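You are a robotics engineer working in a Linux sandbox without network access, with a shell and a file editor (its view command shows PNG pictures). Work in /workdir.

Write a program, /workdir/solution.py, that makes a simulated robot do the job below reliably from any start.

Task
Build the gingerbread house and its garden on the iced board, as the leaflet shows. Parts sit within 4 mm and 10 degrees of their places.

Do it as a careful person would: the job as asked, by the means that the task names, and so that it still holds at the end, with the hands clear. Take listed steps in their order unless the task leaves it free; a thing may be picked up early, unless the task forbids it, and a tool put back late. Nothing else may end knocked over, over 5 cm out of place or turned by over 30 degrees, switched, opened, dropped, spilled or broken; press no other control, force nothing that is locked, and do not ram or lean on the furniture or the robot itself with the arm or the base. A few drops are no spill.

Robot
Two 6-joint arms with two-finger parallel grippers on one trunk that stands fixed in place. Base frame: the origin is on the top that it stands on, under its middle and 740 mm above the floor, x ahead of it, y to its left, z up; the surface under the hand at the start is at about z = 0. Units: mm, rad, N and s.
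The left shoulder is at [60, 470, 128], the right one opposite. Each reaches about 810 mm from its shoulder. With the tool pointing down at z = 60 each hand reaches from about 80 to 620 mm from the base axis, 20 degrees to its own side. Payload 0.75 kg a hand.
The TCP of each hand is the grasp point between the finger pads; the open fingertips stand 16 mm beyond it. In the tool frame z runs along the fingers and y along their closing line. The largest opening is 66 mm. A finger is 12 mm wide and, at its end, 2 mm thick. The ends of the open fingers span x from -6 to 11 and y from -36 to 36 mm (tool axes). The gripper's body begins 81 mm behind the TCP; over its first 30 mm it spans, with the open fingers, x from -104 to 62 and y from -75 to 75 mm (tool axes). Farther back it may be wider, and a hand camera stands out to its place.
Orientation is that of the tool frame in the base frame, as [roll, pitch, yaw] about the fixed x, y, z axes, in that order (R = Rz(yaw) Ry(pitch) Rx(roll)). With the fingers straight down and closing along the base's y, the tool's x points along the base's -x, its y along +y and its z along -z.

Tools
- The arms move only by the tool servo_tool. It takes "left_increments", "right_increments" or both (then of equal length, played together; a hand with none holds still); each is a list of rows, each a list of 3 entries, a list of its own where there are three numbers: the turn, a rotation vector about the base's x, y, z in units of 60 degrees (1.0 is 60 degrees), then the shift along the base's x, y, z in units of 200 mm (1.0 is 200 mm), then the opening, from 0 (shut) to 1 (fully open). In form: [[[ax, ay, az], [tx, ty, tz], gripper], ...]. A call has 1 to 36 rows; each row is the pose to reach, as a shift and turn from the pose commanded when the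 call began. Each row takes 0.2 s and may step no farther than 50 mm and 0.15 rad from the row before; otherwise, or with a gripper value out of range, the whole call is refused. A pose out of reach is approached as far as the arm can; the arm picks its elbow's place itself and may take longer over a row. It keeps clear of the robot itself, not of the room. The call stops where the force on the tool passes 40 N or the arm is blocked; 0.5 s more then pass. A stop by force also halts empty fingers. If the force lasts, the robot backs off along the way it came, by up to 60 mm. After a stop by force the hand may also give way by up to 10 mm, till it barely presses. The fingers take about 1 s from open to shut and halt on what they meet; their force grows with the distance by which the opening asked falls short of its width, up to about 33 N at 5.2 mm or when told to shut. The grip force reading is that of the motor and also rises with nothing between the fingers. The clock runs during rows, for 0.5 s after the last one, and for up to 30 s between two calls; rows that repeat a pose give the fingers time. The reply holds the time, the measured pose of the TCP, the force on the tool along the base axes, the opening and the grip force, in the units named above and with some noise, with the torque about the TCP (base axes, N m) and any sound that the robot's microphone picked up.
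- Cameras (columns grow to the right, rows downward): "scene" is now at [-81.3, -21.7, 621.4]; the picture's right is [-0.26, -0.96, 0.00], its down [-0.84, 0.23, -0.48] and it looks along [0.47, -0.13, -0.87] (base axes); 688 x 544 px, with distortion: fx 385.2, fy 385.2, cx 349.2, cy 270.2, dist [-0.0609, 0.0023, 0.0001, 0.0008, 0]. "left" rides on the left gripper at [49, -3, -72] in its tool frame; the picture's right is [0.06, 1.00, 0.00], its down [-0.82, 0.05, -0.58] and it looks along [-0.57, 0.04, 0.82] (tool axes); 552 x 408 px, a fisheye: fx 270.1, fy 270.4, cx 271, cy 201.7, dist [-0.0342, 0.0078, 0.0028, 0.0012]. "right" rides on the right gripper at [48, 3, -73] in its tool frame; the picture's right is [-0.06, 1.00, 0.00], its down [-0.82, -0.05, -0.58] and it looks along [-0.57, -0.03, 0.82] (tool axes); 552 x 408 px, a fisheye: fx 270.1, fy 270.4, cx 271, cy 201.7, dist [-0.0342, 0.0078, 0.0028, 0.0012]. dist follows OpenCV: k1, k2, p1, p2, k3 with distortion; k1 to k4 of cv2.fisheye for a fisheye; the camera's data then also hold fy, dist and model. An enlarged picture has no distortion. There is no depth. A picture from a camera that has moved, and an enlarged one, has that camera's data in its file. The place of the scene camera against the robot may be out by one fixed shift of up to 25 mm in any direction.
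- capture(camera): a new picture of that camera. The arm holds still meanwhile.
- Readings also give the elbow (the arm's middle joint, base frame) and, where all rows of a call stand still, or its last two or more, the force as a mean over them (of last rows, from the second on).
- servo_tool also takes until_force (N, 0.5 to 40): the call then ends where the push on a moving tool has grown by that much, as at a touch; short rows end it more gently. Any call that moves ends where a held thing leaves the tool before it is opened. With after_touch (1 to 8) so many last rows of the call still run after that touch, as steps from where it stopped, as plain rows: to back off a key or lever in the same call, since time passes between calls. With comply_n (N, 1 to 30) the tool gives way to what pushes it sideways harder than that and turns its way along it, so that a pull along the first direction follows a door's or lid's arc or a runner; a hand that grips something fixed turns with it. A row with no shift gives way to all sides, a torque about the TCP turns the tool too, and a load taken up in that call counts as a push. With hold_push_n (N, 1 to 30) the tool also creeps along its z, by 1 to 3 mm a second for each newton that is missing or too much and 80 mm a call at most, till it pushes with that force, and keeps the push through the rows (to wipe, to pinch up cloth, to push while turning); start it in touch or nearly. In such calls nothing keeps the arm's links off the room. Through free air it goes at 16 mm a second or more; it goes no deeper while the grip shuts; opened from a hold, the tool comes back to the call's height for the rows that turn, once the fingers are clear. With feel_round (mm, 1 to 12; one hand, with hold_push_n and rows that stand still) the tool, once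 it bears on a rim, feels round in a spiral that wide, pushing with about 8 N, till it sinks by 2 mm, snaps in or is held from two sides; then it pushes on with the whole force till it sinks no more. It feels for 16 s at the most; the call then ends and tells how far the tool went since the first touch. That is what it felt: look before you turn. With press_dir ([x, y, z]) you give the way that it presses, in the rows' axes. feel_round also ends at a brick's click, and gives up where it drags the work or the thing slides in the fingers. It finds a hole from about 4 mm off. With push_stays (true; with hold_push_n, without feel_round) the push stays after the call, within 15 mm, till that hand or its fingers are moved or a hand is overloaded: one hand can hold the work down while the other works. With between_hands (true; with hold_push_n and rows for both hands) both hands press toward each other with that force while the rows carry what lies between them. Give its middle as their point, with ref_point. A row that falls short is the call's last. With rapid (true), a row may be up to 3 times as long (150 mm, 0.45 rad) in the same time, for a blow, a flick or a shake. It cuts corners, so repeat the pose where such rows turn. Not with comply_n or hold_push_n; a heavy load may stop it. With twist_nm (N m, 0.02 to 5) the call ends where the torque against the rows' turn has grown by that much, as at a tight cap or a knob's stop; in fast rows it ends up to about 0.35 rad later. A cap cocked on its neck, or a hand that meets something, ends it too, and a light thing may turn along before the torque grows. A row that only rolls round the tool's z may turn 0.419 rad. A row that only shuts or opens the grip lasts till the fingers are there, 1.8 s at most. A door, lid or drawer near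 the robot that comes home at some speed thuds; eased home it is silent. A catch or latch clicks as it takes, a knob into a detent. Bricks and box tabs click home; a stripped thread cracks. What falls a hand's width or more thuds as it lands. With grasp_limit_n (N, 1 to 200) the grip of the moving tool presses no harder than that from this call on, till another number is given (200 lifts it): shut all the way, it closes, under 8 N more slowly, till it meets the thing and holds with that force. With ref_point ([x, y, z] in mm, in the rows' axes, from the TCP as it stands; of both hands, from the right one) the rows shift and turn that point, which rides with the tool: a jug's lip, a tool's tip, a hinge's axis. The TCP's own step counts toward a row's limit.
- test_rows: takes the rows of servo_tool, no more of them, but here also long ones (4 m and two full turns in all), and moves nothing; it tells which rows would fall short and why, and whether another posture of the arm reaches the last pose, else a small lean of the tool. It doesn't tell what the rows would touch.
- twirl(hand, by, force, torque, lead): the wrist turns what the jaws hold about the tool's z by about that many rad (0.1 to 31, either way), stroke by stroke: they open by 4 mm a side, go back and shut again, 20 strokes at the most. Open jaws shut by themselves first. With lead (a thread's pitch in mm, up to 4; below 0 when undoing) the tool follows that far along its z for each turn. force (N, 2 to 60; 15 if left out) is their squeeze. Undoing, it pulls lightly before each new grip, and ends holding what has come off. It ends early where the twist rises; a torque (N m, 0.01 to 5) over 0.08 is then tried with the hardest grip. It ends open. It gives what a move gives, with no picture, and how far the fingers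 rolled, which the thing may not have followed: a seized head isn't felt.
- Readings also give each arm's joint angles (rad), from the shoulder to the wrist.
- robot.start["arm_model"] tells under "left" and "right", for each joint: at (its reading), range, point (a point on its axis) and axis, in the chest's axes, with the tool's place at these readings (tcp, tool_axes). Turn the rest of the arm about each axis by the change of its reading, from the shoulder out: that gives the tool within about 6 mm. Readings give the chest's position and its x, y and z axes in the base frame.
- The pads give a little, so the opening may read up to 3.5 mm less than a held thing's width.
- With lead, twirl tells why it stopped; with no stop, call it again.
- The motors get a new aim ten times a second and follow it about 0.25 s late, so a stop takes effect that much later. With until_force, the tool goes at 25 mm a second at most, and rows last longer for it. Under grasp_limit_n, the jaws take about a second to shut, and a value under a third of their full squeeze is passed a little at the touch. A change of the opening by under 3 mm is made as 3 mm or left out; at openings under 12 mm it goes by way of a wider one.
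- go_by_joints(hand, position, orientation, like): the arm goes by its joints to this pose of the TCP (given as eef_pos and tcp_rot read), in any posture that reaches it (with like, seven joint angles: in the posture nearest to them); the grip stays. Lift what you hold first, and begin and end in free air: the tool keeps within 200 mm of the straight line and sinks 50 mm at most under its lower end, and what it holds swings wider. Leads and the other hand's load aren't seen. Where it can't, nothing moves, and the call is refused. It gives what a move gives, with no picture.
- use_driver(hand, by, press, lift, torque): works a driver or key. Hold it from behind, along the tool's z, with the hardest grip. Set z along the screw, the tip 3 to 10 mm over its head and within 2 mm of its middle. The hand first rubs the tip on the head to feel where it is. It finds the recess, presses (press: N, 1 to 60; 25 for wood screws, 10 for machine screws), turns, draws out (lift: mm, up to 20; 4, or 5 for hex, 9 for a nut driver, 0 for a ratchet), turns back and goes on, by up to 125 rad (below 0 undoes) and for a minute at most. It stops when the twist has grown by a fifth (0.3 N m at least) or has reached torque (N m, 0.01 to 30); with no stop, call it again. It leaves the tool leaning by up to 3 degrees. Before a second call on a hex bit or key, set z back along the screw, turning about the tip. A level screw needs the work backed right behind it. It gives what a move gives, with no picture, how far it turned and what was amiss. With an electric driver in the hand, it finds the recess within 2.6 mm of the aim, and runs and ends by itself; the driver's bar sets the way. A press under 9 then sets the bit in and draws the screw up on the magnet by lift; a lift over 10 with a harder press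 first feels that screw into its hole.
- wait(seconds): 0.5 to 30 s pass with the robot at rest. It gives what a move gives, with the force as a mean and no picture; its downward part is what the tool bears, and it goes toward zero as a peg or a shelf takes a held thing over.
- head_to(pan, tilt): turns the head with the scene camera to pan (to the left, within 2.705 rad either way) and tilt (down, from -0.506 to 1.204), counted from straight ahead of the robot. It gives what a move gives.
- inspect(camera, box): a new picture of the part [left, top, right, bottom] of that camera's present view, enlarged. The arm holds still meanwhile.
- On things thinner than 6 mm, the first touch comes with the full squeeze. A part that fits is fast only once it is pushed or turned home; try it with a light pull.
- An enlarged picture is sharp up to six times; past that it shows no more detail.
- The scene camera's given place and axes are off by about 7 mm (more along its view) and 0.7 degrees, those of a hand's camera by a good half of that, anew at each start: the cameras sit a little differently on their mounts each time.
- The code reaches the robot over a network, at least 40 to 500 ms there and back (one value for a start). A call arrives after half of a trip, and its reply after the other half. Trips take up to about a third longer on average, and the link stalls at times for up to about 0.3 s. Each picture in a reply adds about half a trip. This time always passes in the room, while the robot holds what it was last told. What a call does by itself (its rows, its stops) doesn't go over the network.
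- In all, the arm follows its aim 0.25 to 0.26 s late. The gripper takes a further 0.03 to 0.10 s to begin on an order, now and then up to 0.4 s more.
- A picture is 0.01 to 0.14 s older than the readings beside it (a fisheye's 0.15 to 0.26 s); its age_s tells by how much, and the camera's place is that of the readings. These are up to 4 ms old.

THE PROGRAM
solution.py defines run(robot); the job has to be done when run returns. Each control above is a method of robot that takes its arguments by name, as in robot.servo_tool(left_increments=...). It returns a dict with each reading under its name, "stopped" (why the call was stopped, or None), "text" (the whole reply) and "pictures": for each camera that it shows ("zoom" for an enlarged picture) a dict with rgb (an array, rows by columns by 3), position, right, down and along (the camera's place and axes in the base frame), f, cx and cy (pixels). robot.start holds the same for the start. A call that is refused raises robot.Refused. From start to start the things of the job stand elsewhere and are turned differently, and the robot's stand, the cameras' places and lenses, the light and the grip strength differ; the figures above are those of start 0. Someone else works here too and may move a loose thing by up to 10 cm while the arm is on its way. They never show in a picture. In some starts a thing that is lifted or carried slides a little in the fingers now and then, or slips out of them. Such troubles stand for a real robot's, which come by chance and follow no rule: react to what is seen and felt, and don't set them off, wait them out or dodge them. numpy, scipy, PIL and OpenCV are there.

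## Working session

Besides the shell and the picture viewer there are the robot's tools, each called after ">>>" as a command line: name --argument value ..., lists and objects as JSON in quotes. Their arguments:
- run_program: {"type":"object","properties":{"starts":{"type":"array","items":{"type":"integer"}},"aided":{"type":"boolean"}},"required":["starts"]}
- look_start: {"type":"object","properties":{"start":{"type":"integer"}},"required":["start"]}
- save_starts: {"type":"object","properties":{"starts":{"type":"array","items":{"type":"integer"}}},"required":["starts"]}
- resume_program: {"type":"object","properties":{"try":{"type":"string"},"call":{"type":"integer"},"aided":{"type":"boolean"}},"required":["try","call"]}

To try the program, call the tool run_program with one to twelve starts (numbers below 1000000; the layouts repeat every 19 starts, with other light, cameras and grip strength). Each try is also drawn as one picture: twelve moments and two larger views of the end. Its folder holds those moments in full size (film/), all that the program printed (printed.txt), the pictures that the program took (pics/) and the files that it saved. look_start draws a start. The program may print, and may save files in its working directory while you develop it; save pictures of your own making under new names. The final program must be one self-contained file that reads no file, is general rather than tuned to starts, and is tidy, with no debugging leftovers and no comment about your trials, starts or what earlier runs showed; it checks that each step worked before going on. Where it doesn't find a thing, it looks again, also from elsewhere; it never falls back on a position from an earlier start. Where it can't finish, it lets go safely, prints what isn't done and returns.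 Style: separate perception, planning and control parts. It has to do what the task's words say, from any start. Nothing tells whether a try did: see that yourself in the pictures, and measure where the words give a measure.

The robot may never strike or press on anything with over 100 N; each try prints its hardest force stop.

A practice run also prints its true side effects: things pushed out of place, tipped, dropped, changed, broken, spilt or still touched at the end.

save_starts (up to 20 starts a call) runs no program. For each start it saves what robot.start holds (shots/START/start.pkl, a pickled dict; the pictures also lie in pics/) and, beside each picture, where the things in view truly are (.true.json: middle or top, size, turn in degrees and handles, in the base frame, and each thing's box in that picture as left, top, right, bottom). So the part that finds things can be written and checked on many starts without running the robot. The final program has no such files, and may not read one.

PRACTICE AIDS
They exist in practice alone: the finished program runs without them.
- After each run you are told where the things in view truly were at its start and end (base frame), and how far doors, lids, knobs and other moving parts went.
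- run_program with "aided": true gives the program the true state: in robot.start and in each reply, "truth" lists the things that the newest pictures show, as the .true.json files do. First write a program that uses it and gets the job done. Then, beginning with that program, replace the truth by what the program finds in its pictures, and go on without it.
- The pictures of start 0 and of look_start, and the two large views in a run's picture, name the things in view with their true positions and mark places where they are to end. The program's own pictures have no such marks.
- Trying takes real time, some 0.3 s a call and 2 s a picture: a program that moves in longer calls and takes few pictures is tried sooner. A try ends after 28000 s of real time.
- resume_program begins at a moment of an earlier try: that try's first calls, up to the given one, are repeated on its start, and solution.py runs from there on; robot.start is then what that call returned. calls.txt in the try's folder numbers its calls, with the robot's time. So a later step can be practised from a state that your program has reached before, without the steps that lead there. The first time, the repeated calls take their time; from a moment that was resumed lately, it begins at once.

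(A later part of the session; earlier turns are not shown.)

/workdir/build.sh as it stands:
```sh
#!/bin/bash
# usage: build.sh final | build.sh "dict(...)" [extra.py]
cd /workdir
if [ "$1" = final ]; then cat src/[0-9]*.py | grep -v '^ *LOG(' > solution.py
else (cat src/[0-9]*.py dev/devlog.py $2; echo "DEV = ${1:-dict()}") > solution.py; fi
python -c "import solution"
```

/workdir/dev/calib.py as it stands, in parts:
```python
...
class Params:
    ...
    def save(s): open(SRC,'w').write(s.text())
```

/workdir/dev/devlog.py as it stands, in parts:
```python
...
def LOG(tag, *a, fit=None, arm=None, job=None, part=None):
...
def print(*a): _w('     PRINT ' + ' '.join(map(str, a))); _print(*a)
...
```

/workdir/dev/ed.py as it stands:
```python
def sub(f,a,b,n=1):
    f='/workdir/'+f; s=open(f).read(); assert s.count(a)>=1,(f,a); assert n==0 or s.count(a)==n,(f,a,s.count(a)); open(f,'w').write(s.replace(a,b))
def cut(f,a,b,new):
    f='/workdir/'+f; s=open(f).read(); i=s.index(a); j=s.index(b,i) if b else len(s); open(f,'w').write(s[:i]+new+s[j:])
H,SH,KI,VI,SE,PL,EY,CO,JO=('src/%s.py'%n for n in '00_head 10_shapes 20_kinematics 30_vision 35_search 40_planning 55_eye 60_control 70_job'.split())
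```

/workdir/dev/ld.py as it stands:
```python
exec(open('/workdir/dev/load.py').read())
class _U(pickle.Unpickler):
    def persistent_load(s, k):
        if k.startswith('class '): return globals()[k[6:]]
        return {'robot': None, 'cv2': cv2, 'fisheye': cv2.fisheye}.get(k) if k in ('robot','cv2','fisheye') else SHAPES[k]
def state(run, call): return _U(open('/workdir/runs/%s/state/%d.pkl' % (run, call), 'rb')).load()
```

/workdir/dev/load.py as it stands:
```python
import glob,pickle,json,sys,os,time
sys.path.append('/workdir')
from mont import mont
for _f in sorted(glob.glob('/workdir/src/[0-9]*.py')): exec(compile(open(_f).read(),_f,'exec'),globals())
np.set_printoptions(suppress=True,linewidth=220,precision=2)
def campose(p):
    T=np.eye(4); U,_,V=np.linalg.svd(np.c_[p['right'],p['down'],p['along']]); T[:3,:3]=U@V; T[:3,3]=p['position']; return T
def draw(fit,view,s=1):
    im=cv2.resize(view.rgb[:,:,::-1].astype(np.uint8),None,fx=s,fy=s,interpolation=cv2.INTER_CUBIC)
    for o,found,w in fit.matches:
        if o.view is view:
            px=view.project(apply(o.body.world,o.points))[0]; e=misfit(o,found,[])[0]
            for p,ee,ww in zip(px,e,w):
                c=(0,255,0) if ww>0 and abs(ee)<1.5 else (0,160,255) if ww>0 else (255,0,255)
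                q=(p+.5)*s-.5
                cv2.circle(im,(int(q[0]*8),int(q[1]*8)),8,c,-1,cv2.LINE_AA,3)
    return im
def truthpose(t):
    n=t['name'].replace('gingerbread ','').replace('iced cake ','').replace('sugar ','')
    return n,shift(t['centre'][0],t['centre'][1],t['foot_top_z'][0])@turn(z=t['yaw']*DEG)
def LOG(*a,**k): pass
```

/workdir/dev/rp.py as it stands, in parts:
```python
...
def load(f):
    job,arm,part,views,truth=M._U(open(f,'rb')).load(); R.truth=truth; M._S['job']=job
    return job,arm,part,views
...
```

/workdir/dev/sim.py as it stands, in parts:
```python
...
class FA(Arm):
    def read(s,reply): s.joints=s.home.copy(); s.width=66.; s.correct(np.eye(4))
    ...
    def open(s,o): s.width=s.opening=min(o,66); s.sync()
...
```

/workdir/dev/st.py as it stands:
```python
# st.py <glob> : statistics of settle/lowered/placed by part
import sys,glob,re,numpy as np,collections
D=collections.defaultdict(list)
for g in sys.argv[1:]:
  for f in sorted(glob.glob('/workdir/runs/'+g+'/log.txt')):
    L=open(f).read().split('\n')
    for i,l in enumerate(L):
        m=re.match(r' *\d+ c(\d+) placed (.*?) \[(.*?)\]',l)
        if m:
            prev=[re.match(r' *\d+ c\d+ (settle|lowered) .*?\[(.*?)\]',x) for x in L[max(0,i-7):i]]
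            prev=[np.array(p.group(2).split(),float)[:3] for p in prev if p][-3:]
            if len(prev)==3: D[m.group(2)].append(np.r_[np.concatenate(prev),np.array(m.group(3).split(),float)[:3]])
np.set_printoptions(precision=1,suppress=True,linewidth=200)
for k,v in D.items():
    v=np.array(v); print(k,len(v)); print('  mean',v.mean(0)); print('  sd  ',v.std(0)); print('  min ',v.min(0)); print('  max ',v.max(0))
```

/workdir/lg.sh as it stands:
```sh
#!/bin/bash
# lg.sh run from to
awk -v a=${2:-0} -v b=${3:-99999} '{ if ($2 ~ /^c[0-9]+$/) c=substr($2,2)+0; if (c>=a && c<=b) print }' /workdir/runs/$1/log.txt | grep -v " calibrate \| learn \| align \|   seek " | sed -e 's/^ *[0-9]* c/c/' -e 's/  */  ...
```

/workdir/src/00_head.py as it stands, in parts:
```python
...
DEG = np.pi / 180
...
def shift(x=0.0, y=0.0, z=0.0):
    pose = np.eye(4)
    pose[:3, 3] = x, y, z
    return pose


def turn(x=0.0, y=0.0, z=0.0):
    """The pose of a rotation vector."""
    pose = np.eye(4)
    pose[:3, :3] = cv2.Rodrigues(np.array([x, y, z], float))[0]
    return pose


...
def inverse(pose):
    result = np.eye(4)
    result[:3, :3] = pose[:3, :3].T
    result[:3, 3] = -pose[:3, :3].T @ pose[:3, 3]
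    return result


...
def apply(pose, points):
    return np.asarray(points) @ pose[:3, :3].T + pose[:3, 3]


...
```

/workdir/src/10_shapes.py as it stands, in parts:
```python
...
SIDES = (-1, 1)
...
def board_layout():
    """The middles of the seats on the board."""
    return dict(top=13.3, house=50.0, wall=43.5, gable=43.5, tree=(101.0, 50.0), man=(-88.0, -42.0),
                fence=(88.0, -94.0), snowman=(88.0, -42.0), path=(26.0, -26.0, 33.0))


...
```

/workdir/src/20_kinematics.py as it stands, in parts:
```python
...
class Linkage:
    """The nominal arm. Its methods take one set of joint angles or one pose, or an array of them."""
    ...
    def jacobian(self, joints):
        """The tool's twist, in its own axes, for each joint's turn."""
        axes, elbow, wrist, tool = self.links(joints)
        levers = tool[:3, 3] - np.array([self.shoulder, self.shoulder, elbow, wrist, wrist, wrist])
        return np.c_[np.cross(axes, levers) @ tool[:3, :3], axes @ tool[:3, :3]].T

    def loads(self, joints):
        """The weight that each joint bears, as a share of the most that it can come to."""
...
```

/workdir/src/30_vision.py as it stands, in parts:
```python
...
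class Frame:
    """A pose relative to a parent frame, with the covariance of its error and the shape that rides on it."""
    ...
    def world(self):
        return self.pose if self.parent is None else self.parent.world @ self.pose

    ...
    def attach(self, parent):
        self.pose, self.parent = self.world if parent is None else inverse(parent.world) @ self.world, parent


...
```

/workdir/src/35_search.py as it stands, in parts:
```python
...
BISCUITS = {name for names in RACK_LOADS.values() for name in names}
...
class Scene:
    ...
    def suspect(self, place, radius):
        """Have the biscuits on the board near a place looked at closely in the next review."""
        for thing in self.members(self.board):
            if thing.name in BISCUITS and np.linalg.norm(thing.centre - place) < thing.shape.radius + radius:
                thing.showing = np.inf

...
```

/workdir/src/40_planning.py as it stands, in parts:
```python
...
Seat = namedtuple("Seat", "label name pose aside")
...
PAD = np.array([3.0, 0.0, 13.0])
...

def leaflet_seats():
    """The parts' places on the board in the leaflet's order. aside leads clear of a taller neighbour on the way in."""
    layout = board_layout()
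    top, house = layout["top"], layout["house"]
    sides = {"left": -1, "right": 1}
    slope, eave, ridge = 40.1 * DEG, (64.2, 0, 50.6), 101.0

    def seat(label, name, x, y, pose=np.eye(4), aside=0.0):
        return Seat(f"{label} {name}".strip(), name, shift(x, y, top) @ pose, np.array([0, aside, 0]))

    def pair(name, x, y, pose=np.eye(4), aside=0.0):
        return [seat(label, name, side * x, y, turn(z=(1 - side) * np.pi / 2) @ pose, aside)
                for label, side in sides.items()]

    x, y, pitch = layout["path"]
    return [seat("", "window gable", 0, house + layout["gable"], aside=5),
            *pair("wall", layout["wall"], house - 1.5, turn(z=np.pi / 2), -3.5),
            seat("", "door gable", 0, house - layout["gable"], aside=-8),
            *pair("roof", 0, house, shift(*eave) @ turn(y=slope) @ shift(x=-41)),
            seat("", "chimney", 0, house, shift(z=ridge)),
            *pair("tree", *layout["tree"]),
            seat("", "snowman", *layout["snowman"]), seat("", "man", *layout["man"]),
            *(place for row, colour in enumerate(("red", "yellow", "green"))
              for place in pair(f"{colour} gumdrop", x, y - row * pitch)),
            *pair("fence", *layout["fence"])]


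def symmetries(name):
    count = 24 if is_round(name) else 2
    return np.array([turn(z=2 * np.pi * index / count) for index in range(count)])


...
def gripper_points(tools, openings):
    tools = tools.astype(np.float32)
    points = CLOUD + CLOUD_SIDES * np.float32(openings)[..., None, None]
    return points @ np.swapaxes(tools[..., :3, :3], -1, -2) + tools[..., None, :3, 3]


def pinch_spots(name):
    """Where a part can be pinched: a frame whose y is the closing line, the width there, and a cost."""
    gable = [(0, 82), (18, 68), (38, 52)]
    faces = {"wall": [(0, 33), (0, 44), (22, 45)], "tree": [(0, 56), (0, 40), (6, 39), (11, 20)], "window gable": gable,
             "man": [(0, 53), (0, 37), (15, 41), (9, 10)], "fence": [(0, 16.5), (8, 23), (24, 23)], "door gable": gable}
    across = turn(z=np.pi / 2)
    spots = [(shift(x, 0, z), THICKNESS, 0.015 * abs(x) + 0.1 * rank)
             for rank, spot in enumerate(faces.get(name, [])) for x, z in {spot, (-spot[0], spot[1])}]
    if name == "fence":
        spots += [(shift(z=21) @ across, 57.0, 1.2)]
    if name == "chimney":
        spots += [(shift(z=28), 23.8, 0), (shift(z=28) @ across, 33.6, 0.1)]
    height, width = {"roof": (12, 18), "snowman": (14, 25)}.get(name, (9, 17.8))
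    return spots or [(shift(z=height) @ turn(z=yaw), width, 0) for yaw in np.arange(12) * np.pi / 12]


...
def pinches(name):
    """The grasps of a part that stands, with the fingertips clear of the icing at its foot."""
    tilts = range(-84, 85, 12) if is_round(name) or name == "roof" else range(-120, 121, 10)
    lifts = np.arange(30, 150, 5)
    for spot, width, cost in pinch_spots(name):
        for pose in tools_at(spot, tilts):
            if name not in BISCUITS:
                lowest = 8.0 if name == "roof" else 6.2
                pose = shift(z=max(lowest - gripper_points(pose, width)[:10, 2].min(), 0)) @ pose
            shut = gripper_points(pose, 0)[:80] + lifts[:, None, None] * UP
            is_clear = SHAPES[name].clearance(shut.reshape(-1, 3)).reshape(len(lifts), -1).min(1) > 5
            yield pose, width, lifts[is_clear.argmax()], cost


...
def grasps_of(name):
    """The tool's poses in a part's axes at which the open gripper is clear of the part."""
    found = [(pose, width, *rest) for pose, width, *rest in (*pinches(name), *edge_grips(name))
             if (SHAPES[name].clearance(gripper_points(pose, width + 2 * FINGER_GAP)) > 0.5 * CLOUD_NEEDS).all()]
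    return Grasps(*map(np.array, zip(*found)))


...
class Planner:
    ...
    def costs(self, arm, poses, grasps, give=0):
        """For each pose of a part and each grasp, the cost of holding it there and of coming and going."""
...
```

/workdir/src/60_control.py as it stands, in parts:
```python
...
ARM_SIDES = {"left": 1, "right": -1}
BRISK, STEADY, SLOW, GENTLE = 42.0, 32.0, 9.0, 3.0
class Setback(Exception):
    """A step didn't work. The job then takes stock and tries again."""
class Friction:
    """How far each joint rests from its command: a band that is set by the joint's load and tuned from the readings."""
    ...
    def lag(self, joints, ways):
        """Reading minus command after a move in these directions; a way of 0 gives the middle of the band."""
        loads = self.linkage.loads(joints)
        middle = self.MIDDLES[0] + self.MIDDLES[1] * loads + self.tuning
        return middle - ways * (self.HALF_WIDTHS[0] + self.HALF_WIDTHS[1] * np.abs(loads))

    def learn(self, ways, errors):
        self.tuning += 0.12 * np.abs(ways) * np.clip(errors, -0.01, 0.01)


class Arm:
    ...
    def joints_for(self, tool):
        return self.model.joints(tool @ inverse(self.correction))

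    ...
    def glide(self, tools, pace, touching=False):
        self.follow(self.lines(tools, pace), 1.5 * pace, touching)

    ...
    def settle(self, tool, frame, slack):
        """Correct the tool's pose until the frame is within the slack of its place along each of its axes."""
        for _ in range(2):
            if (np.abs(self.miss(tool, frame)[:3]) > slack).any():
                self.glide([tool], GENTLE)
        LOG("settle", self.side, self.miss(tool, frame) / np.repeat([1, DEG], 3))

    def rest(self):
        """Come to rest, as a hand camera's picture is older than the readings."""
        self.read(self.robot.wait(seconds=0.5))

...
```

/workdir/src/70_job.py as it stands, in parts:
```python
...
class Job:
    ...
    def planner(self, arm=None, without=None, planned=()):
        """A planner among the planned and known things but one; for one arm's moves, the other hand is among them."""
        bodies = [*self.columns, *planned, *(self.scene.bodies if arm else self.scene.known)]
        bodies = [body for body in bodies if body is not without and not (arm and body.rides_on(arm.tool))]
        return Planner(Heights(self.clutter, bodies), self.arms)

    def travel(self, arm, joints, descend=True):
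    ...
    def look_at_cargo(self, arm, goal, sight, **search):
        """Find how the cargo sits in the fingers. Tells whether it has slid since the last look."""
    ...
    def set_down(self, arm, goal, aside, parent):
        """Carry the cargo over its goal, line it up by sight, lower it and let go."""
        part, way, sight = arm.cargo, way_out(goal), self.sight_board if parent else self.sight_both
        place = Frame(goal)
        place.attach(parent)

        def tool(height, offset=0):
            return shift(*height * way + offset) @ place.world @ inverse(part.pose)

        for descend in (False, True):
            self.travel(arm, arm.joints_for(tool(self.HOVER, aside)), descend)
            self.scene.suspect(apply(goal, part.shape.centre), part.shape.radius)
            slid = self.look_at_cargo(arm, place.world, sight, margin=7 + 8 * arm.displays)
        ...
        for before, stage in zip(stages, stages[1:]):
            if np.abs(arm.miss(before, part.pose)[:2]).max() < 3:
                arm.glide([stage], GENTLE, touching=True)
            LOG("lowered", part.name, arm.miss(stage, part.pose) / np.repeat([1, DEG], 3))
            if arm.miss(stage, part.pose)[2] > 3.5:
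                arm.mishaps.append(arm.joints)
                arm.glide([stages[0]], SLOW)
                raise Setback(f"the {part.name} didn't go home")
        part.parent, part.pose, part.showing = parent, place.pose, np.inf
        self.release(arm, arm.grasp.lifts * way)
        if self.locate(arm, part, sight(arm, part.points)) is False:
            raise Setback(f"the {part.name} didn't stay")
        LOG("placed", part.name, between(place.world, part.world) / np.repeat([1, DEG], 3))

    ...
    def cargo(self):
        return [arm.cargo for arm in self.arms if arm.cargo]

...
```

View /workdir/v/a.png

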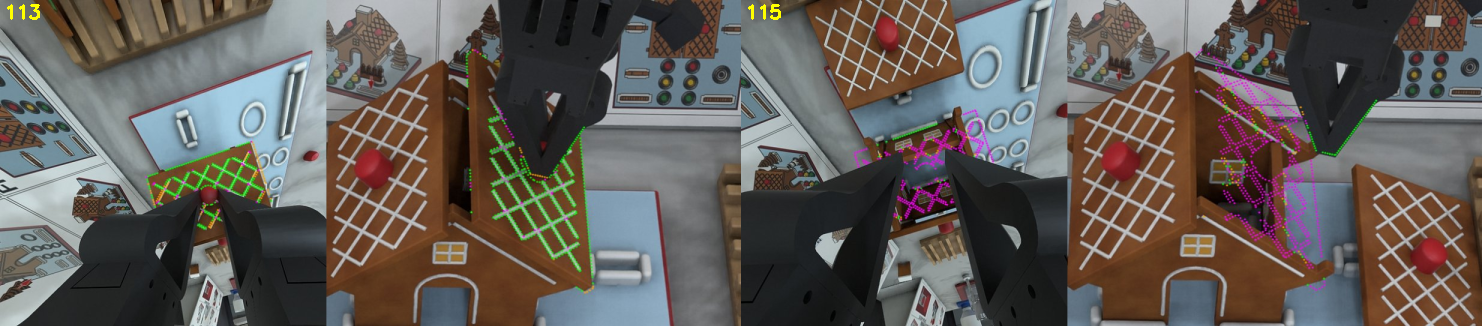

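```bash
cd /workdir; cat > /tmp/a.py <<'E'
exec(open('/workdir/dev/ld.py').read())
np.set_printoptions(precision=1,suppress=True,linewidth=200)
for run,n0,n1 in (('025_start56',113,115),('026_start83',111,None)):
    job,arm,part,views,truth=_U(open('/workdir/runs/%s/shots/%03d.pkl'%(run,n0),'rb')).load()
    print(run,'joints',arm.joints,'loads',arm.linkage.loads(arm.joints).round(2),'tuning',arm.friction.tuning*1e3)
    print(' lag now',(arm.joints-arm.command)*1e3); print(' band',arm.friction.lag(arm.joints,np.ones(6))*1e3,arm.friction.lag(arm.joints,-np.ones(6))*1e3)
    way=part.world[:3,2]
    j=arm.joints_for(shift(*-8.5*way)@arm.tool.pose); print(' step',(j-arm.joints)*1e3)
    J=arm.linkage.jacobian(arm.joints)[:3]; print(' mm per 10 mrad in part axes\n',part.pose[:3,:3].T@J*0.01)
E
python /tmp/a.py
```

```text
025_start56 joints [ 0.8  0.7  0.9  0.1  1.6 -0.6] loads [ 0.   0.8  0.9 -0.2  0.1  0. ] tuning [ 2.   1.  -1.7 -0.8  0.   1.5]
 lag now [  1.4  17.5 -10.4  -2.2   6.    6.1]
 band [-0.7  5.8 -2.4 -4.7 -3.9 -2.1] [ 4.7 49.7 13.4 -0.1  3.5  5.1]
 step [  7.6  17.8  -7.6   1.  -12.2   6.6]
 mm per 10 mrad in part axes
 [[-2.9  3.4  2.9 -1.3  1.  -0. ]
 [-3.7 -0.1 -1.6 -1.3 -1.5  0. ]
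 [-2.4 -4.  -1.3 -0.7  0.9 -0. ]]
026_start83 joints [0.8 0.6 1.  0.3 1.4 2.6] loads [ 0.   0.8  0.9 -0.2  0.  -0. ] tuning [ 0.5  1.1 -1.1  0.6  0.4 -1.5]
 lag now [-2.5 10.6 -7.6 -0.6  7.5  1.5]
 band [-2.2  5.8 -1.8 -3.3 -3.5 -5.1] [ 3.2 49.4 14.   1.3  3.9  2.1]
 step [  7.3  21.3 -14.8  -3.7  -7.5   5.6]
 mm per 10 mrad in part axes
 [[-2.4  3.6  3.4 -1.3  1.3 -0. ]
 [-4.6  0.1 -1.3 -1.4 -1.4 -0. ]
 [-2.1 -4.3 -1.5 -0.4  0.7 -0. ]]
```

```bash
cd /workdir; ls -la runs/*/moves.pkl | awk '{print $5,$9}' | tr '\n' ' '; cat dev/mv6.py | head -50; grep -n "LOG(\"move" -r src_bak*/ | head
```

```text
56582 runs/013_start0/moves.pkl 41192 runs/013_start4/moves.pkl 32879 runs/013_start7/moves.pkl 40029 runs/014_start0/moves.pkl 34162 runs/014_start1/moves.pkl 40065 runs/014_start4/moves.pkl 22694 runs/014_start7/moves.pkl 102381 runs/017_start0/moves.pkl 33552 runs/017_start1/moves.pkl 28684 runs/017_start4/moves.pkl 50619 runs/017_start7/moves.pkl 110799 runs/018_start0/moves.pkl 41786 runs/018_start1/moves.pkl 51318 runs/018_start10/moves.pkl 136002 runs/018_start4/moves.pkl 21420 runs/018_start5/moves.pkl 136572 runs/018_start7/moves.pkl 130848 runs/019_start20/moves.pkl 148241 runs/019_start21/moves.pkl 134600 runs/019_start22/moves.pkl 138135 runs/019_start24/moves.pkl 133103 runs/019_start25/moves.pkl 125143 runs/019_start27/moves.pkl 147578 runs/019_start28/moves.pkl 69994 runs/019_start29/moves.pkl 132605 runs/019_start33/moves.pkl 99586 runs/019_start37/moves.pkl 25097 runs/020_start37/moves.pkl 93605 runs/022_start38/moves.pkl 147343 runs/023_start40/moves.pkl 151941 runs/023_start47/moves.pkl 142937 runs/023_start48/moves.pkl 129686 runs/023_start49/moves.pkl 129201 runs/023_start50/moves.pkl 133881 runs/023_start51/moves.pkl 137632 runs/023_start52/moves.pkl 126959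 runs/023_start53/moves.pkl 132811 runs/023_start54/moves.pkl 140444 runs/023_start55/moves.pkl 54754 runs/024_start38/moves.pkl 39516 runs/024_start39/moves.pkl 54382 runs/024_start40/moves.pkl 45447 runs/024_start41/moves.pkl 59721 runs/024_start42/moves.pkl 59207 runs/024_start43/moves.pkl 69488 runs/024_start44/moves.pkl 48980 runs/024_start45/moves.pkl 85103 runs/024_start46/moves.pkl 114375 runs/024_start47/moves.pkl 57833 runs/024_start48/moves.pkl 65004 runs/024_start49/moves.pkl exec(open('/workdir/dev/mv5.py').read().split('for (f,side),S in sets.items():')[0])
MID=np.array([[0, 3.0, 7.2, 0.3, -0.5, 0], [0, 29.0, 0, 9.0, 6.0, 0]]) / 1000
HW=np.array([[2.7, 8.8, 7.9, 2.3, 3.7, 3.6], [0, 16.0, 0, 0, 0, 0]]) / 1000
def ev(dm,dh,dl,lms=0):
    X=[]
    for (f,side),S in sets.items():
        lk=Linkage((60,470*ARM_SIDES[side],128)); x=np.zeros(18); P=np.diag(np.repeat([dm,dh,dl],6)**2)/1e6; qp=S[0][0]
        for q,c,w,d in S:
            keep=np.r_[np.ones(12),[np.exp(-(np.abs(q-qp)*[1,1,1,1,1,.3]).max()/.5)]*6]; qp=q
            x*=keep; P=P*np.outer(keep,keep)+np.diag((1-keep**2)*dl**2/1e6)
            L=lk.loads(q); H=np.c_[np.eye(6),-np.diag(w),np.eye(6)]
            e=q-c-(MID[0]+MID[1]*L-w*(HW[0]+HW[1]*abs(L))+H@x); m=(np.abs(d)>.008)&(w!=0); J=lk.jacobian(q)
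            if m[[1,2,4]].all() and np.abs(d[:5]).max()<.3:
                T=lk.tool(q); tw=J@(e*m); X.append(T[:3,:3]@(tw[:3]+np.cross(tw[3:],[0,0,60])))
            if m.any():
                B=np.linalg.inv(J)[m]; Hm=H[m]
                if lms: x[:6]+=lms*np.clip(e,-.01,.01)*m; continue
                K=P@Hm.T@np.linalg.inv(Hm@P@Hm.T+B@spread(.6,.14)@B.T+1e-6*np.eye(m.sum())); x+=K@e[m]; P-=K@Hm@P
    X=np.array(X); print(dm,dh,dl,lms,len(X),'sd',X.std(0),'robust',1.48*np.median(abs(X),0),'mean',X.mean(0))
ev(0,0,0); ev(0,0,0,.1); ev(0,0,0,.2); ev(1.2,.8,0); ev(1.2,.8,1.2); ev(2,1.5,2); ev(1.5,0,0)
src_bak1/60_control.py:132:        LOG("move", self.side, path[0], commands[0], path[-1], ways, self.command, self.joints, touching)
src_bak2/60_control.py:135:        LOG("move", self.side, path[0], commands[0], path[-1], ways, self.command, self.joints, touching)
src_bak3/60_control.py:135:        LOG("move", self.side, path[0], commands[0], path[-1], ways, self.command, self.joints, touching)
src_bak4/60_control.py:135:        LOG("move", self.side, path[0], commands[0], path[-1], ways, self.command, self.joints, touching)
```

```bash
cd /workdir; cat > dev/mv7.py <<'E'
exec(open('/workdir/dev/ld.py').read())
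import glob
np.set_printoptions(precision=2,suppress=True,linewidth=200)
R=[]
for f in sorted(glob.glob('/workdir/runs/02[34]*/moves.pkl')+glob.glob('/workdir/runs/019*/moves.pkl')):
    fh=open(f,'rb'); M=[]
    try:
        while True: M.append(pickle.load(fh))
    except EOFError: pass
    fr={s:Friction(Linkage((60,470*ARM_SIDES[s],128))) for s in ARM_SIDES}
    for n,side,q0,c0,qt,w,c1,q1,touch in M:
        F=fr[side]; e=q1-qt
        mid0=F.lag(q0,np.zeros(6)); half0=mid0-F.lag(q0,np.ones(6))
        R.append((q0,qt,w,e,(q0-c0)-mid0,half0,np.full(6,touch),(q1-c1)-F.lag(q1,np.zeros(6)),F.linkage.loads(q1)))
        if not touch: F.learn(w,e)
R=np.array(R); np.save('/tmp/R.npy',R); print(R.shape)
q0,qt,w,e,l0,h0,t,l1,L=[R[:,k] for k in range(9)]
small=np.abs(qt-q0).max(1)<0.15
for j in range(6):
    m=small&(w[:,j]!=0)&(t[:,j]==0)&(np.abs(qt-q0)[:,j]>0.003)
    same=m&(l0[:,j]*w[:,j]<-0.6*h0[:,j]); rev=m&(l0[:,j]*w[:,j]>0.6*h0[:,j])
    for name,k in (('same',same),('rev',rev)):
        x=(l0[k,j]-np.sign(l0[k,j])*h0[k,j])*1e3; y=e[k,j]*1e3
        if k.sum()>10:
            b=np.polyfit(x,y,1); print(j,name,k.sum(),'sd x %.1f sd y %.1f'%(x.std(),y.std()),'slope %.2f'%b[0],'res %.1f'%(y-np.polyval(b,x)).std(),'mean along way %.1f'%(y*w[k,j]).mean(),'max',np.abs(y).max().round(1))
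E
python dev/mv7.py
```

```text
(5663, 9, 6)
0 same 462 sd x 2.2 sd y 1.9 slope -0.02 res 1.9 mean along way 0.3 max 6.8
0 rev 38 sd x 1.7 sd y 2.6 slope -0.07 res 2.6 mean along way 1.1 max 5.9
1 same 1276 sd x 4.4 sd y 3.5 slope -0.08 res 3.4 mean along way -0.7 max 13.6
1 rev 216 sd x 3.3 sd y 3.5 slope -0.02 res 3.5 mean along way 0.0 max 16.8
2 same 1270 sd x 4.1 sd y 5.4 slope 0.13 res 5.4 mean along way -0.7 max 30.3
2 rev 250 sd x 7.5 sd y 5.7 slope 0.01 res 5.7 mean along way 0.4 max 22.4
3 same 913 sd x 2.9 sd y 3.3 slope 0.08 res 3.2 mean along way -0.2 max 16.1
3 rev 118 sd x 3.7 sd y 3.1 slope 0.02 res 3.1 mean along way 0.2 max 9.6
4 same 1250 sd x 3.2 sd y 4.6 slope 0.11 res 4.6 mean along way -1.3 max 21.4
4 rev 218 sd x 6.1 sd y 4.7 slope -0.02 res 4.7 mean along way -0.8 max 15.9
5 same 1044 sd x 3.3 sd y 4.2 slope -0.01 res 4.2 mean along way 0.4 max 21.3
5 rev 187 sd x 4.1 sd y 4.6 slope 0.07 res 4.6 mean along way 1.0 max 15.2
```

```bash
cd /workdir; grep -n " wall\|PRINT\|!!" runs/026_start86/log.txt | grep -v "agreement\|seek" | sed -e 's/  */ /g' | cut -c1-170 | tail -32; cat > dev/trk.py <<'E'
# trk.py run name : true poses in the board's axes over time
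exec(open('/workdir/dev/ld.py').read())
import sys
np.set_printoptions(precision=1,suppress=True,linewidth=200)
f=open('/workdir/runs/%s/truth.pkl'%sys.argv[1],'rb'); last={}
try:
    while True:
        n,T=pickle.load(f); b=[t for t in T if 'board' in t['name']]
        if not b: continue
        B=shift(*b[0]['centre'][:2])@turn(z=b[0]['yaw']*DEG)
        for t in T:
            if any(a in t['name'] for a in sys.argv[2:]):
                p=apply(inverse(B),t['centre']) if t is not b[0] else np.array(t['centre'])
                if (abs(p[0])<135 and abs(p[1])<120 and p[2]<125 or t is b[0]) and min([np.linalg.norm(p-q) for q in last.get(t['name'],[])[-3:]]+[9])>0.8:
                    last.setdefault(t['name'],[]).append(p); print(n,t['name'],p,t['yaw']-b[0]['yaw'],t['tilt'])
except EOFError: pass
E
python dev/trk.py 026_start86 wall gable board roof chimney
```

```text
75: 395 c125 lowered wall [ 1.1 -0.1 0.5 -0.1 -0.1 0. ]
77: 405 c130 locate wall True [ 2.2 -0.5 0. 0. 0. -0.2] corr [ 0.5 -0.1 0.4 0.1 -0.2 -0. ] #48 115/128 | 37/42 0/0 0/0 ERR [ 0. -0. -1.1] tilt 0/0
78: 405 c130 placed wall [ 2.2 -0.5 0. 0. 0. -0.2]
81: 417 c133 confirm wall True [-0. 0.1 -0. 0.1 0. 0.2] #49 40/47
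85: 421 c134 step right wall
86: 421 c134 plan wall right seat 1.29 [30. -0. 55.7 -2.8 -0. 1.3] 30
88: 424 c135 confirm wall True [ 0.1 -0.4 0. -0.4 -0. -0. ] #51 152/160
89: 436 c138 locate wall True [-1.3 0.4 0.1 0.4 -0. 0.1] corr [ 0.7 0.1 0.3 -0. 0.1 0. ] #52 228/258 ERR [-0.8 -1.8 -1. ] tilt 0/0
91: 441 c140 gripped wall 5.60 6.80 [ 1.2 0.3 2.3 -0. -0. 0.1]
94: 463 c145 locate wall True [ 0.6 0.2 0.7 0.3 0.2 -0.1] corr [-0.2 0.2 0.1 -0.1 -0.1 -0. ] #54 115/147 | 0/0 0/0 0/0 ERR [-0.3 -0.1 0.2] tilt 1/0
97: 476 c149 locate wall True [ 3. -0.4 -0.7 -0. -2.6 0.6] corr [ 0.3 -0.5 0.6 -0. -0.1 -0. ] #56 139/146 | 0/0 0/0 0/0 ERR [ 0.6 -0.7 0.2] tilt 3/3
98: PRINT right wall: the wall has slid in the fingers
101: 494 c152 confirm wall True [0.1 0.1 0. 0. 0. 0.1] #57 41/48
105: 499 c153 step right wall
107: 526 c157 locate wall True [-0.4 0.5 -0.8 0.6 -0.8 -0.4] corr [ 0.8 -0.1 0.7 0.1 0.1 -0.1] #59 47/50 | 290/300 34/34 71/72 ERR [ 0.4 0.1 -0.8] tilt 45/46
108: 526 c157 plan wall right seat 1.34 [28.9 0.5 52.5 2.8 -0. -1.4] 30
111: 557 c161 locate wall True [ 0.6 -0.2 0.2 -0.5 0. 0. ] corr [ 0.3 0.1 0.3 -0. -0.1 -0.2] #61 114/154 | 0/0 0/0 0/0 ERR [ 0.1 -0.2 0.8] tilt 1/1
114: 569 c165 locate wall True [ 0.1 -0.2 0.2 -0. 0.3 0.3] corr [ 0.1 -0.1 0.6 -0. 0. -0. ] #63 139/148 | 0/0 0/0 0/0 ERR [ 0.3 -0.9 1. ] tilt 0/0
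116: 573 c167 lowered wall [ 0.7 0.3 -1.4 0.4 0. 0.2]
117: 575 c168 lowered wall [-0.4 -0.2 1.1 -0.1 -0.1 0.1]
119: 585 c173 locate wall True [-3.1 -0.6 0.1 -0. -0. -0.4] corr [ 0.1 -0.3 0.3 0. 0.2 -0. ] #65 126/130 | 0/0 0/0 0/0 ERR [-1.5 -0. -0.8] tilt 0/0
120: 585 c173 placed wall [-3.1 -0.6 0.1 -0. -0. -0.4]
123: 595 c176 confirm wall True [-0.1 0.1 -0. 0. -0. 0.1] #66 43/50
126: 597 c177 confirm wall True [ 0.6 0.3 -0.1 0.2 0.1 -0.2] #67 111/124
151: 670 c204 confirm wall None [ 0.1 -0.1 0. 0. 0. -0.1] #77 15/16
154: 673 c205 confirm wall True [ 0.1 0. -0. -0. 0. -0.1] #78 51/57
168: c216 !! stopped in row 4 (left hand): the held thing left the tool; the commanded pose is now the measured one stopped in row 4 (left hand): the held thing left the 
169: PRINT left roof: a move was stopped: stopped in row 4 (left hand): the held thing left the tool; the commanded pose is now the measured one
201: 875 c261 confirm wall True [-0.2 -0.1 0. 0.1 -0. 0.1] #98 20/47
216: PRINT right roof: the roof isn't where it was
625: PRINT The house and its garden are built.
626: PRINT real 2058 s, robot calls 1754 s, cpu 209 s
1 iced cake board [405. -33.  11.] 0.0 0
93 window gable [-0.3 99.  79. ] 0.0 1
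94 window gable [-0.3 98.  77. ] 0.0 1
97 window gable [-0.4 94.  75. ] 0.0 1
98 window gable [ 1.6 94.  81. ] -1.0 1
99 window gable [ 0.6 93.  73. ] -1.0 1
100 window gable [ 0.6 93.  66. ] 0.0 1
120 gingerbread wall [-43.2  44.8  56. ] 90.0 0
121 gingerbread wall [-43.2  44.8  55. ] 90.0 0
124 gingerbread wall [-44.2  45.8  47. ] 90.0 0
125 gingerbread wall [-43.1  49.8  44. ] 90.0 0
126 gingerbread wall [-43.1  50.8  44. ] 90.0 0
146 gingerbread wall [44.8 46.2 52. ] -90.0 3
162 gingerbread wall [44.8 47.2 56. ] -91.0 0
163 gingerbread wall [45.8 47.2 55. ] -91.0 0
164 gingerbread wall [-43.1  50.8  44. ] 90.0 0
165 gingerbread wall [45.8 47.2 54. ] -91.0 0
166 gingerbread wall [43.8 46.2 56. ] -91.0 0
167 gingerbread wall [44.8 45.2 46. ] -91.0 0
168 gingerbread wall [-43.1  50.8  44. ] 90.0 0
168 gingerbread wall [43.9 49.2 44. ] -91.0 0
169 gingerbread wall [42.9 50.3 44. ] -91.0 0
190 door gable [-0.1 -3.  79. ] 0.0 0
191 door gable [-0.1 -3.  77. ] 0.0 0
194 door gable [-0.9  6.  78. ] 0.0 0
195 door gable [-0.9  8.  69. ] 0.0 1
196 door gable [ 1.1  7.  69. ] 0.0 0
197 door gable [ 1.1  6.  66. ] 0.0 0
216 window gable [ 0.6 94.  66. ] -1.0 0
216 door gable [ 1.2 10.  66. ] -1.0 3
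216 gingerbread wall [-43.1  52.8  44. ] 90.0 0
216 gingerbread wall [42.9 51.3 44. ] 269.0 0
216 gingerbread roof [-85.8 -43.5  58. ] 119.0 25
240 gingerbread roof [-83.8 -43.5  59. ] 120.0 26
241 gingerbread roof [-88.9 -50.5  75. ] 121.0 27
242 door gable [ 1.1  7.  66. ] -1.0 0
247 gingerbread roof [-47.2  45.8 110. ] -1.0 41
248 gingerbread roof [-46.2  45.8 110. ] -1.0 41
251 gingerbread roof [-47.2  48.8 110. ] -2.0 41
252 gingerbread roof [-42.2  48.7 103. ] -2.0 41
253 gingerbread roof [-40.2  48.7 100. ] -2.0 41
254 gingerbread roof [-39.2  48.7  98. ] 0.0 40
293 gingerbread roof [ 47.8  47.2 111. ] 0.0 40
294 gingerbread roof [ 47.8  47.2 110. ] 0.0 40
295 gingerbread roof [ 47.8  46.2 110. ] 0.0 40
295 gingerbread roof [-39.2  48.7  98. ] 0.0 40
297 gingerbread roof [ 47.8  48.2 108. ] 1.0 41
298 gingerbread roof [ 47.8  48.2 109. ] 0.0 41
299 gingerbread roof [ 42.8  47.3 103. ] 1.0 41
299 gingerbread roof [-39.2  48.7  98. ] 0.0 40
300 gingerbread roof [ 38.8  47.3 100. ] 1.0 40
301 gingerbread roof [39.8 48.3 98. ] 0.0 40
326 gingerbread roof [39.8 47.3 98. ] 0.0 40
326 gingerbread roof [-39.2  48.7  98. ] 0.0 40
643 door gable [ 0.1  7.  66. ] -1.0 0
```

```bash
cd /workdir; ./lg.sh 026_start86 262 285 170; cat runs/02[36]*/printed.txt | grep -v "^real\|are built" | sed 's/^[^:]*: //' | cut -c1-60 | sort | uniq -c | sort -rn
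```

```text
c262 confirm door gable True [-0. 0.6 0. -0.1 0.1 -0.7] #99 252/267
c262 agreement window gable 0.91 inf
c263 confirm window gable True [-0.1 0.6 0.1 -0.1 0.1 -0.6] #100 206/226
c263 agreement roof 0.82 inf
c264 confirm roof True [-0.2 0.3 -0. -0. 0. 0.1] #101 760/777
c264 step right roof
c264 plan roof right seat 0.13 [8. 0. 23.3 -0. -2.7 -0.] 30
c265 confirm roof True [-0.1 -0. 0.1 -0. -0. 0.] #102 892/912
c268 locate roof False [0.1 -0.2 -0. 0. -0. 1.6] corr [0. 0. -0.1 -0. 0. 0.] #103 19/194 ERR [-13.6 74.1 0.2] tilt 0/0
 PRINT right roof: the roof isn't where it was
c270 agreement roof 0.26 0.84
c271 confirm roof False [-1.9 0.6 -0. -0. 0. 4.2] #104 174/914
c272 examine roof [224. -78. 0.] 0.99 0.98 #105 890/909
c272 step right roof
c277 study roof [-0.2 0.1 0.5 0. 0.2 -0.] [222. -76.3 0.5 0. 0. 0.5] #106 885/913 | 802/846 ERR [-1.1 -1.5 0.5] tilt 0/0
c279 plan roof right seat 0.13 [2.5 -0. 25.9 -3.1 -0. 0.7] 30
c280 confirm roof True [0. 0. -0. 0. -0. 0.] #107 884/913
c284 locate roof True [-0.1 0.6 0. 0. -0. 0.1] corr [0.1 0.2 0.6 -0.1 -0.1 0.] #108 638/679 ERR [-1.1 -0.8 0.5] tilt 0/0
c285 settle right [-0.4 1. -1. -0.1 0.1 0.2]
      7 the roof can't be brought there
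      4 the wall has slid in the fingers
      3 the fence has slid in the fingers
      2 the window gable has slid in the fingers
      2 the snowman isn't where it was
      2 the roof isn't where it was
      1 the yellow gumdrop isn't where it was
      1 the window gable didn't go home
      1 the wall didn't go home
      1 the tree didn't go home
      1 the roof didn't stay
      1 the roof didn't go home
      1 the man has slid in the fingers
      1 the green gumdrop isn't where it was
      1 the fence didn't go home
      1 the door gable has slid in the fingers
      1 right roof, chimney, left tree, right tree, snowman, man, le
      1 a move was stopped: stopped in row 4 (right hand): the held 
      1 a move was stopped: stopped in row 4 (left hand): the held t
      1 a move was stopped: stopped in row 36 (right hand): the held
      1 a move was stopped: stopped in row 16 (right hand): the held
```

```bash
cd /workdir; grep -B4 "PRINT.*go home" runs/02[3-6]*/log.txt | grep -v "seek" | sed -e 's/runs.//; s/.log.txt//; s/  */ /g' | grep "settle\|lowered\|PRINT" | cut -c1-150
```

```text
023_start48-1503 c342 settle left [ 0.7 3.1 1.1 0.2 -0.1 0.1]
023_start48-1503 c342 lowered tree [ 0.7 3.1 9.6 0.2 -0.1 0.1]
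023_start48: PRINT left tree: the tree didn't go home
024_start44-1210 c390 settle right [ 0.5 0.3 2.5 -0.2 -0.1 0.1]
024_start44-1212 c391 lowered chimney [-0.1 -0. 3.7 -0.2 -0.1 0. ]
024_start44: PRINT chimney: the chimney didn't go home
024_start47- 712 c239 settle left [ 0.7 -0.3 -0.7 0.1 -0. -0.1]
024_start47- 713 c240 lowered window gable [-0.6 0.7 3.8 0.2 0.2 -0. ]
024_start47: PRINT window gable: the window gable didn't go home
024_start47- 785 c260 settle left [ 0.3 -0.5 -1.4 0.1 -0. -0.1]
024_start47- 787 c261 lowered window gable [-1.3 -0.2 2.7 -0.4 0. -0.1]
024_start47- 789 c262 lowered window gable [-2.3 -2. 6.1 -0.6 0.3 -0. ]
024_start47: PRINT window gable: the window gable didn't go home
024_start49- 543 c203 settle left [-0.1 -0.1 -1.2 -0.2 -0.1 0.2]
024_start49- 545 c204 lowered red gumdrop [ 0. -0.4 0.3 -0. 0. -0.3]
024_start49- 547 c205 lowered red gumdrop [-0. -0.3 4. 0.1 0.1 -0.4]
024_start49: PRINT left red gumdrop: the red gumdrop didn't go home
025_start60- 683 c212 settle left [ 0.6 -0.2 -1.5 0.1 0.1 0.1]
025_start60- 686 c213 lowered door gable [ 0.1 -1.1 1. -0.2 0. -0.1]
025_start60- 687 c214 lowered door gable [-0.5 -1.1 4.9 -0.3 0.2 -0.1]
025_start60: PRINT door gable: the door gable didn't go home
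025_start63- 275 c99 settle right [ 0.1 -0.8 1.3 -0. 0.1 -0.1]
025_start63- 278 c100 lowered tree [ 2. 0.5 4.9 -0.1 -0.5 0.3]
025_start63: PRINT left tree: the tree didn't go home
025_start65- 360 c119 settle right [-0.7 -0.1 -0.1 0.3 0.2 0.1]
025_start65- 363 c120 lowered tree [ 1.8 0.1 3.7 -0.2 -0.2 0.2]
025_start65: PRINT left tree: the tree didn't go home
026_start76- 391 c116 settle left [ 0.5 -0. -1.4 -0.1 0.4 -0.3]
026_start76- 392 c117 lowered window gable [ 1.6 1.2 1.7 0. -0.2 0.1]
026_start76- 396 c118 lowered window gable [ 1.6 1.8 5.5 0.4 -0.6 0.2]
026_start76: PRINT window gable: the window gable didn't go home
026_start80-1935 c628 settle right [-0. -0.9 0.6 -0.1 0.1 0.1]
026_start80-1938 c629 lowered fence [ 0.1 -0.6 1.7 -0.1 0.2 0. ]
026_start80-1941 c630 lowered fence [-0.5 -0.8 3.5 -0.1 0.1 -0. ]
026_start80: PRINT right fence: the fence didn't go home
026_start83- 975 c289 settle right [-0.6 -0.9 -0.1 -0.5 0. -0.4]
026_start83- 978 c290 lowered roof [-3.1 3.1 1.4 0.4 0.6 0.3]
026_start83- 978 c290 lowered roof [-3.1 3.1 5.3 0.4 0.6 0.3]
026_start83: PRINT right roof: the roof didn't go home
026_start85- 773 c215 settle left [-0.4 -0.4 -0.6 -0.1 -0.1 -0.2]
026_start85- 775 c216 lowered wall [-1.2 0.6 4.7 0.2 0.4 0.1]
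026_start85: PRINT left wall: the wall didn't go home
```

```bash
cd /workdir; cp -r src src_bak5; cat > /tmp/e.py <<'E'
exec(open('/workdir/dev/ed.py').read())
cut(PL,'def leaflet_seats','def symmetries','''def leaflet_seats():
    """The parts' places on the board in the leaflet's order. aside leads clear of a neighbour or a hook on the way."""
    layout = board_layout()
    top, house = layout["top"], layout["house"]
    slope, eave, ridge = 40.1 * DEG, (64.2, 0, 50.6), 101.0

    def seat(label, name, x, y, pose=np.eye(4), aside=(0, 0, 0)):
        return Seat(f"{label} {name}".strip(), name, shift(x, y, top) @ pose, np.array(aside))

    def pair(name, x, y, pose=np.eye(4), aside=(0, 0, 0)):
        return [seat(label, name, side * x, y, turn(z=(1 - side) * np.pi / 2) @ pose, np.multiply(aside, (side, 1, 1)))
                for label, side in zip(("left", "right"), SIDES)]

    x, y, pitch = layout["path"]
    return [seat("", "window gable", 0, house + layout["gable"], aside=(0, 5, 0)),
            *pair("wall", layout["wall"], house - 0.8, turn(z=np.pi / 2), (0, -3.6, 0)),
            seat("", "door gable", 0, house - layout["gable"], aside=(0, -8, 0)),
            *pair("roof", 0, house, shift(*eave) @ turn(y=slope) @ shift(x=-41), apply(turn(y=slope), (-4.4, 0, 0))),
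            seat("", "chimney", 0, house, shift(z=ridge)),
            *pair("tree", *layout["tree"]),
            seat("", "snowman", *layout["snowman"]), seat("", "man", *layout["man"]),
            *(place for row, colour in enumerate(("red", "yellow", "green"))
              for place in pair(f"{colour} gumdrop", x, y - row * pitch)),
            *pair("fence", *layout["fence"])]


''')
sub(PL,'{"roof": (12, 18), "snowman"','{"roof": (9.8, 18), "snowman"')
sub(PL,'lowest = 8.0 if name == "roof" else 6.2','lowest = 6.8 if name == "roof" else 6.2')
sub(CO,'''    def rest(self):''','''    def lower(self, stages):
        """Lower the cargo through these poses of the tool. If it strays or is held up, go back to the first one."""
        self.settle(stages[0], self.cargo.pose, (1.2, 1.0, 3))
        for index, stage in enumerate(stages):
            if index:
                self.glide([stage], GENTLE, touching=True)
            miss = self.miss(stage, self.cargo.pose)
            LOG("lowered" if index else "hovering", self.cargo.name, miss / np.repeat([1, DEG], 3))
            if np.abs(miss[:2]).max() > 3 or (index and miss[2] > 3.5):
                self.glide(stages[:1], SLOW)
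                return False
        return True

    def rest(self):''')
cut(JO,'        place = Frame(goal)\n','        part.parent, part.pose, part.showing = parent','''        place, along = Frame(goal), aside @ goal[:3, 0] * goal[:3, 0]
        place.attach(parent)

        def tool(height, offset):
            return shift(*height * way + offset) @ place.world @ inverse(part.pose)

        for look in range(4):
            if look < 2:
                self.travel(arm, arm.joints_for(tool(self.HOVER, aside)), descend=look > 0)
            self.scene.suspect(apply(goal, part.shape.centre), part.shape.radius)
            slid = self.look_at_cargo(arm, place.world, sight, margin=7 + 8 * arm.displays)
            if slid and (part.name in BISCUITS or np.isinf(self.planner(arm).costs(arm, place.world[None], arm.held))):
                raise Setback(f"the {part.name} has slid in the fingers")
            if look > 0 and arm.lower([tool(self.HOVER, along), tool(4.5, along), tool(0.6, along / 4)]):
                break
        else:
            arm.mishaps.append(arm.joints)
            raise Setback(f"the {part.name} didn't go home")
''')
E
python /tmp/e.py; cat dev/ed.py; cat > /tmp/a.py <<'E'
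exec(open('/workdir/dev/ld.py').read())
np.set_printoptions(precision=1,suppress=True,linewidth=200)
g=grasps_of('roof'); print(len(g.poses))
for p,w,l in list(zip(g.poses,g.widths,g.lifts))[:30:1]:
    print(round(np.degrees(np.arccos(-p[2,2]))), gripper_points(p,w)[:10,2].min().round(1), apply(p,PAD), l, end=' | ')
for s in leaflet_seats()[:6]: print(s.label,s.aside,s.pose[:3,0])
E
python /tmp/a.py
```

```text
def sub(f,a,b,n=1):
    f='/workdir/'+f; s=open(f).read(); assert s.count(a)>=1,(f,a); assert n==0 or s.count(a)==n,(f,a,s.count(a)); open(f,'w').write(s.replace(a,b))
def cut(f,a,b,new):
    f='/workdir/'+f; s=open(f).read(); i=s.index(a); j=s.index(b,i) if b else len(s); open(f,'w').write(s[:i]+new+s[j:])
H,SH,KI,VI,SE,PL,EY,CO,JO=('src/%s.py'%n for n in '00_head 10_shapes 20_kinematics 30_vision 35_search 40_planning 55_eye 60_control 70_job'.split())
288
72 6.8 [ 0.   0.  12.6] 30 | 60 6.8 [ 0.   0.  12.7] 30 | 60 6.8 [ 0.   0.  12.5] 30 | 48 6.8 [ 0.   0.  12.6] 30 | 48 6.8 [ 0.   0.  12.4] 30 | 36 6.8 [ 0.   0.  12.2] 30 | 36 6.8 [ 0.  0. 12.] 30 | 24 6.8 [ 0.   0.  11.6] 30 | 24 6.8 [ 0.   0.  11.5] 30 | 12 6.8 [ 0.   0.  10.8] 30 | 12 6.8 [ 0.   0.  10.7] 30 | 0 6.8 [0.  0.  9.8] 30 | 0 6.8 [0.  0.  9.8] 30 | 12 6.8 [ 0.   0.  10.7] 30 | 12 6.8 [ 0.   0.  10.8] 30 | 24 6.8 [ 0.   0.  11.5] 30 | 24 6.8 [ 0.   0.  11.6] 30 | 36 6.8 [ 0.  0. 12.] 30 | 36 6.8 [ 0.   0.  12.2] 30 | 48 6.8 [ 0.   0.  12.4] 30 | 48 6.8 [ 0.   0.  12.6] 30 | 60 6.8 [ 0.   0.  12.5] 30 | 60 6.8 [ 0.   0.  12.7] 30 | 72 6.8 [ 0.   0.  12.6] 30 | 72 6.8 [ 0.   0.  12.6] 30 | 60 6.8 [ 0.   0.  12.7] 30 | 60 6.8 [ 0.   0.  12.5] 30 | 48 6.8 [ 0.   0.  12.6] 30 | 48 6.8 [ 0.   0.  12.4] 30 | 36 6.8 [ 0.   0.  12.2] 30 | window gable [0 5 0] [1. 0. 0.]
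left wall [-0.  -3.6  0. ] [-0. -1.  0.]
right wall [ 0.  -3.6  0. ] [0. 1. 0.]
door gable [ 0 -8  0] [1. 0. 0.]
left roof [3.4 0.  2.8] [-0.8  0.  -0.6]
right roof [-3.4  0.   2.8] [ 0.8  0.  -0.6]
```

```bash
cd /workdir; sed -i 's/(settle|lowered)/(hovering|lowered)/' dev/st.py; ./build.sh "dict()" && cd dev && timeout 560 python sim.py 7:0 2>&1 | tail -8
```

```text
7:0 x369 20s t:Rh3.5 
```

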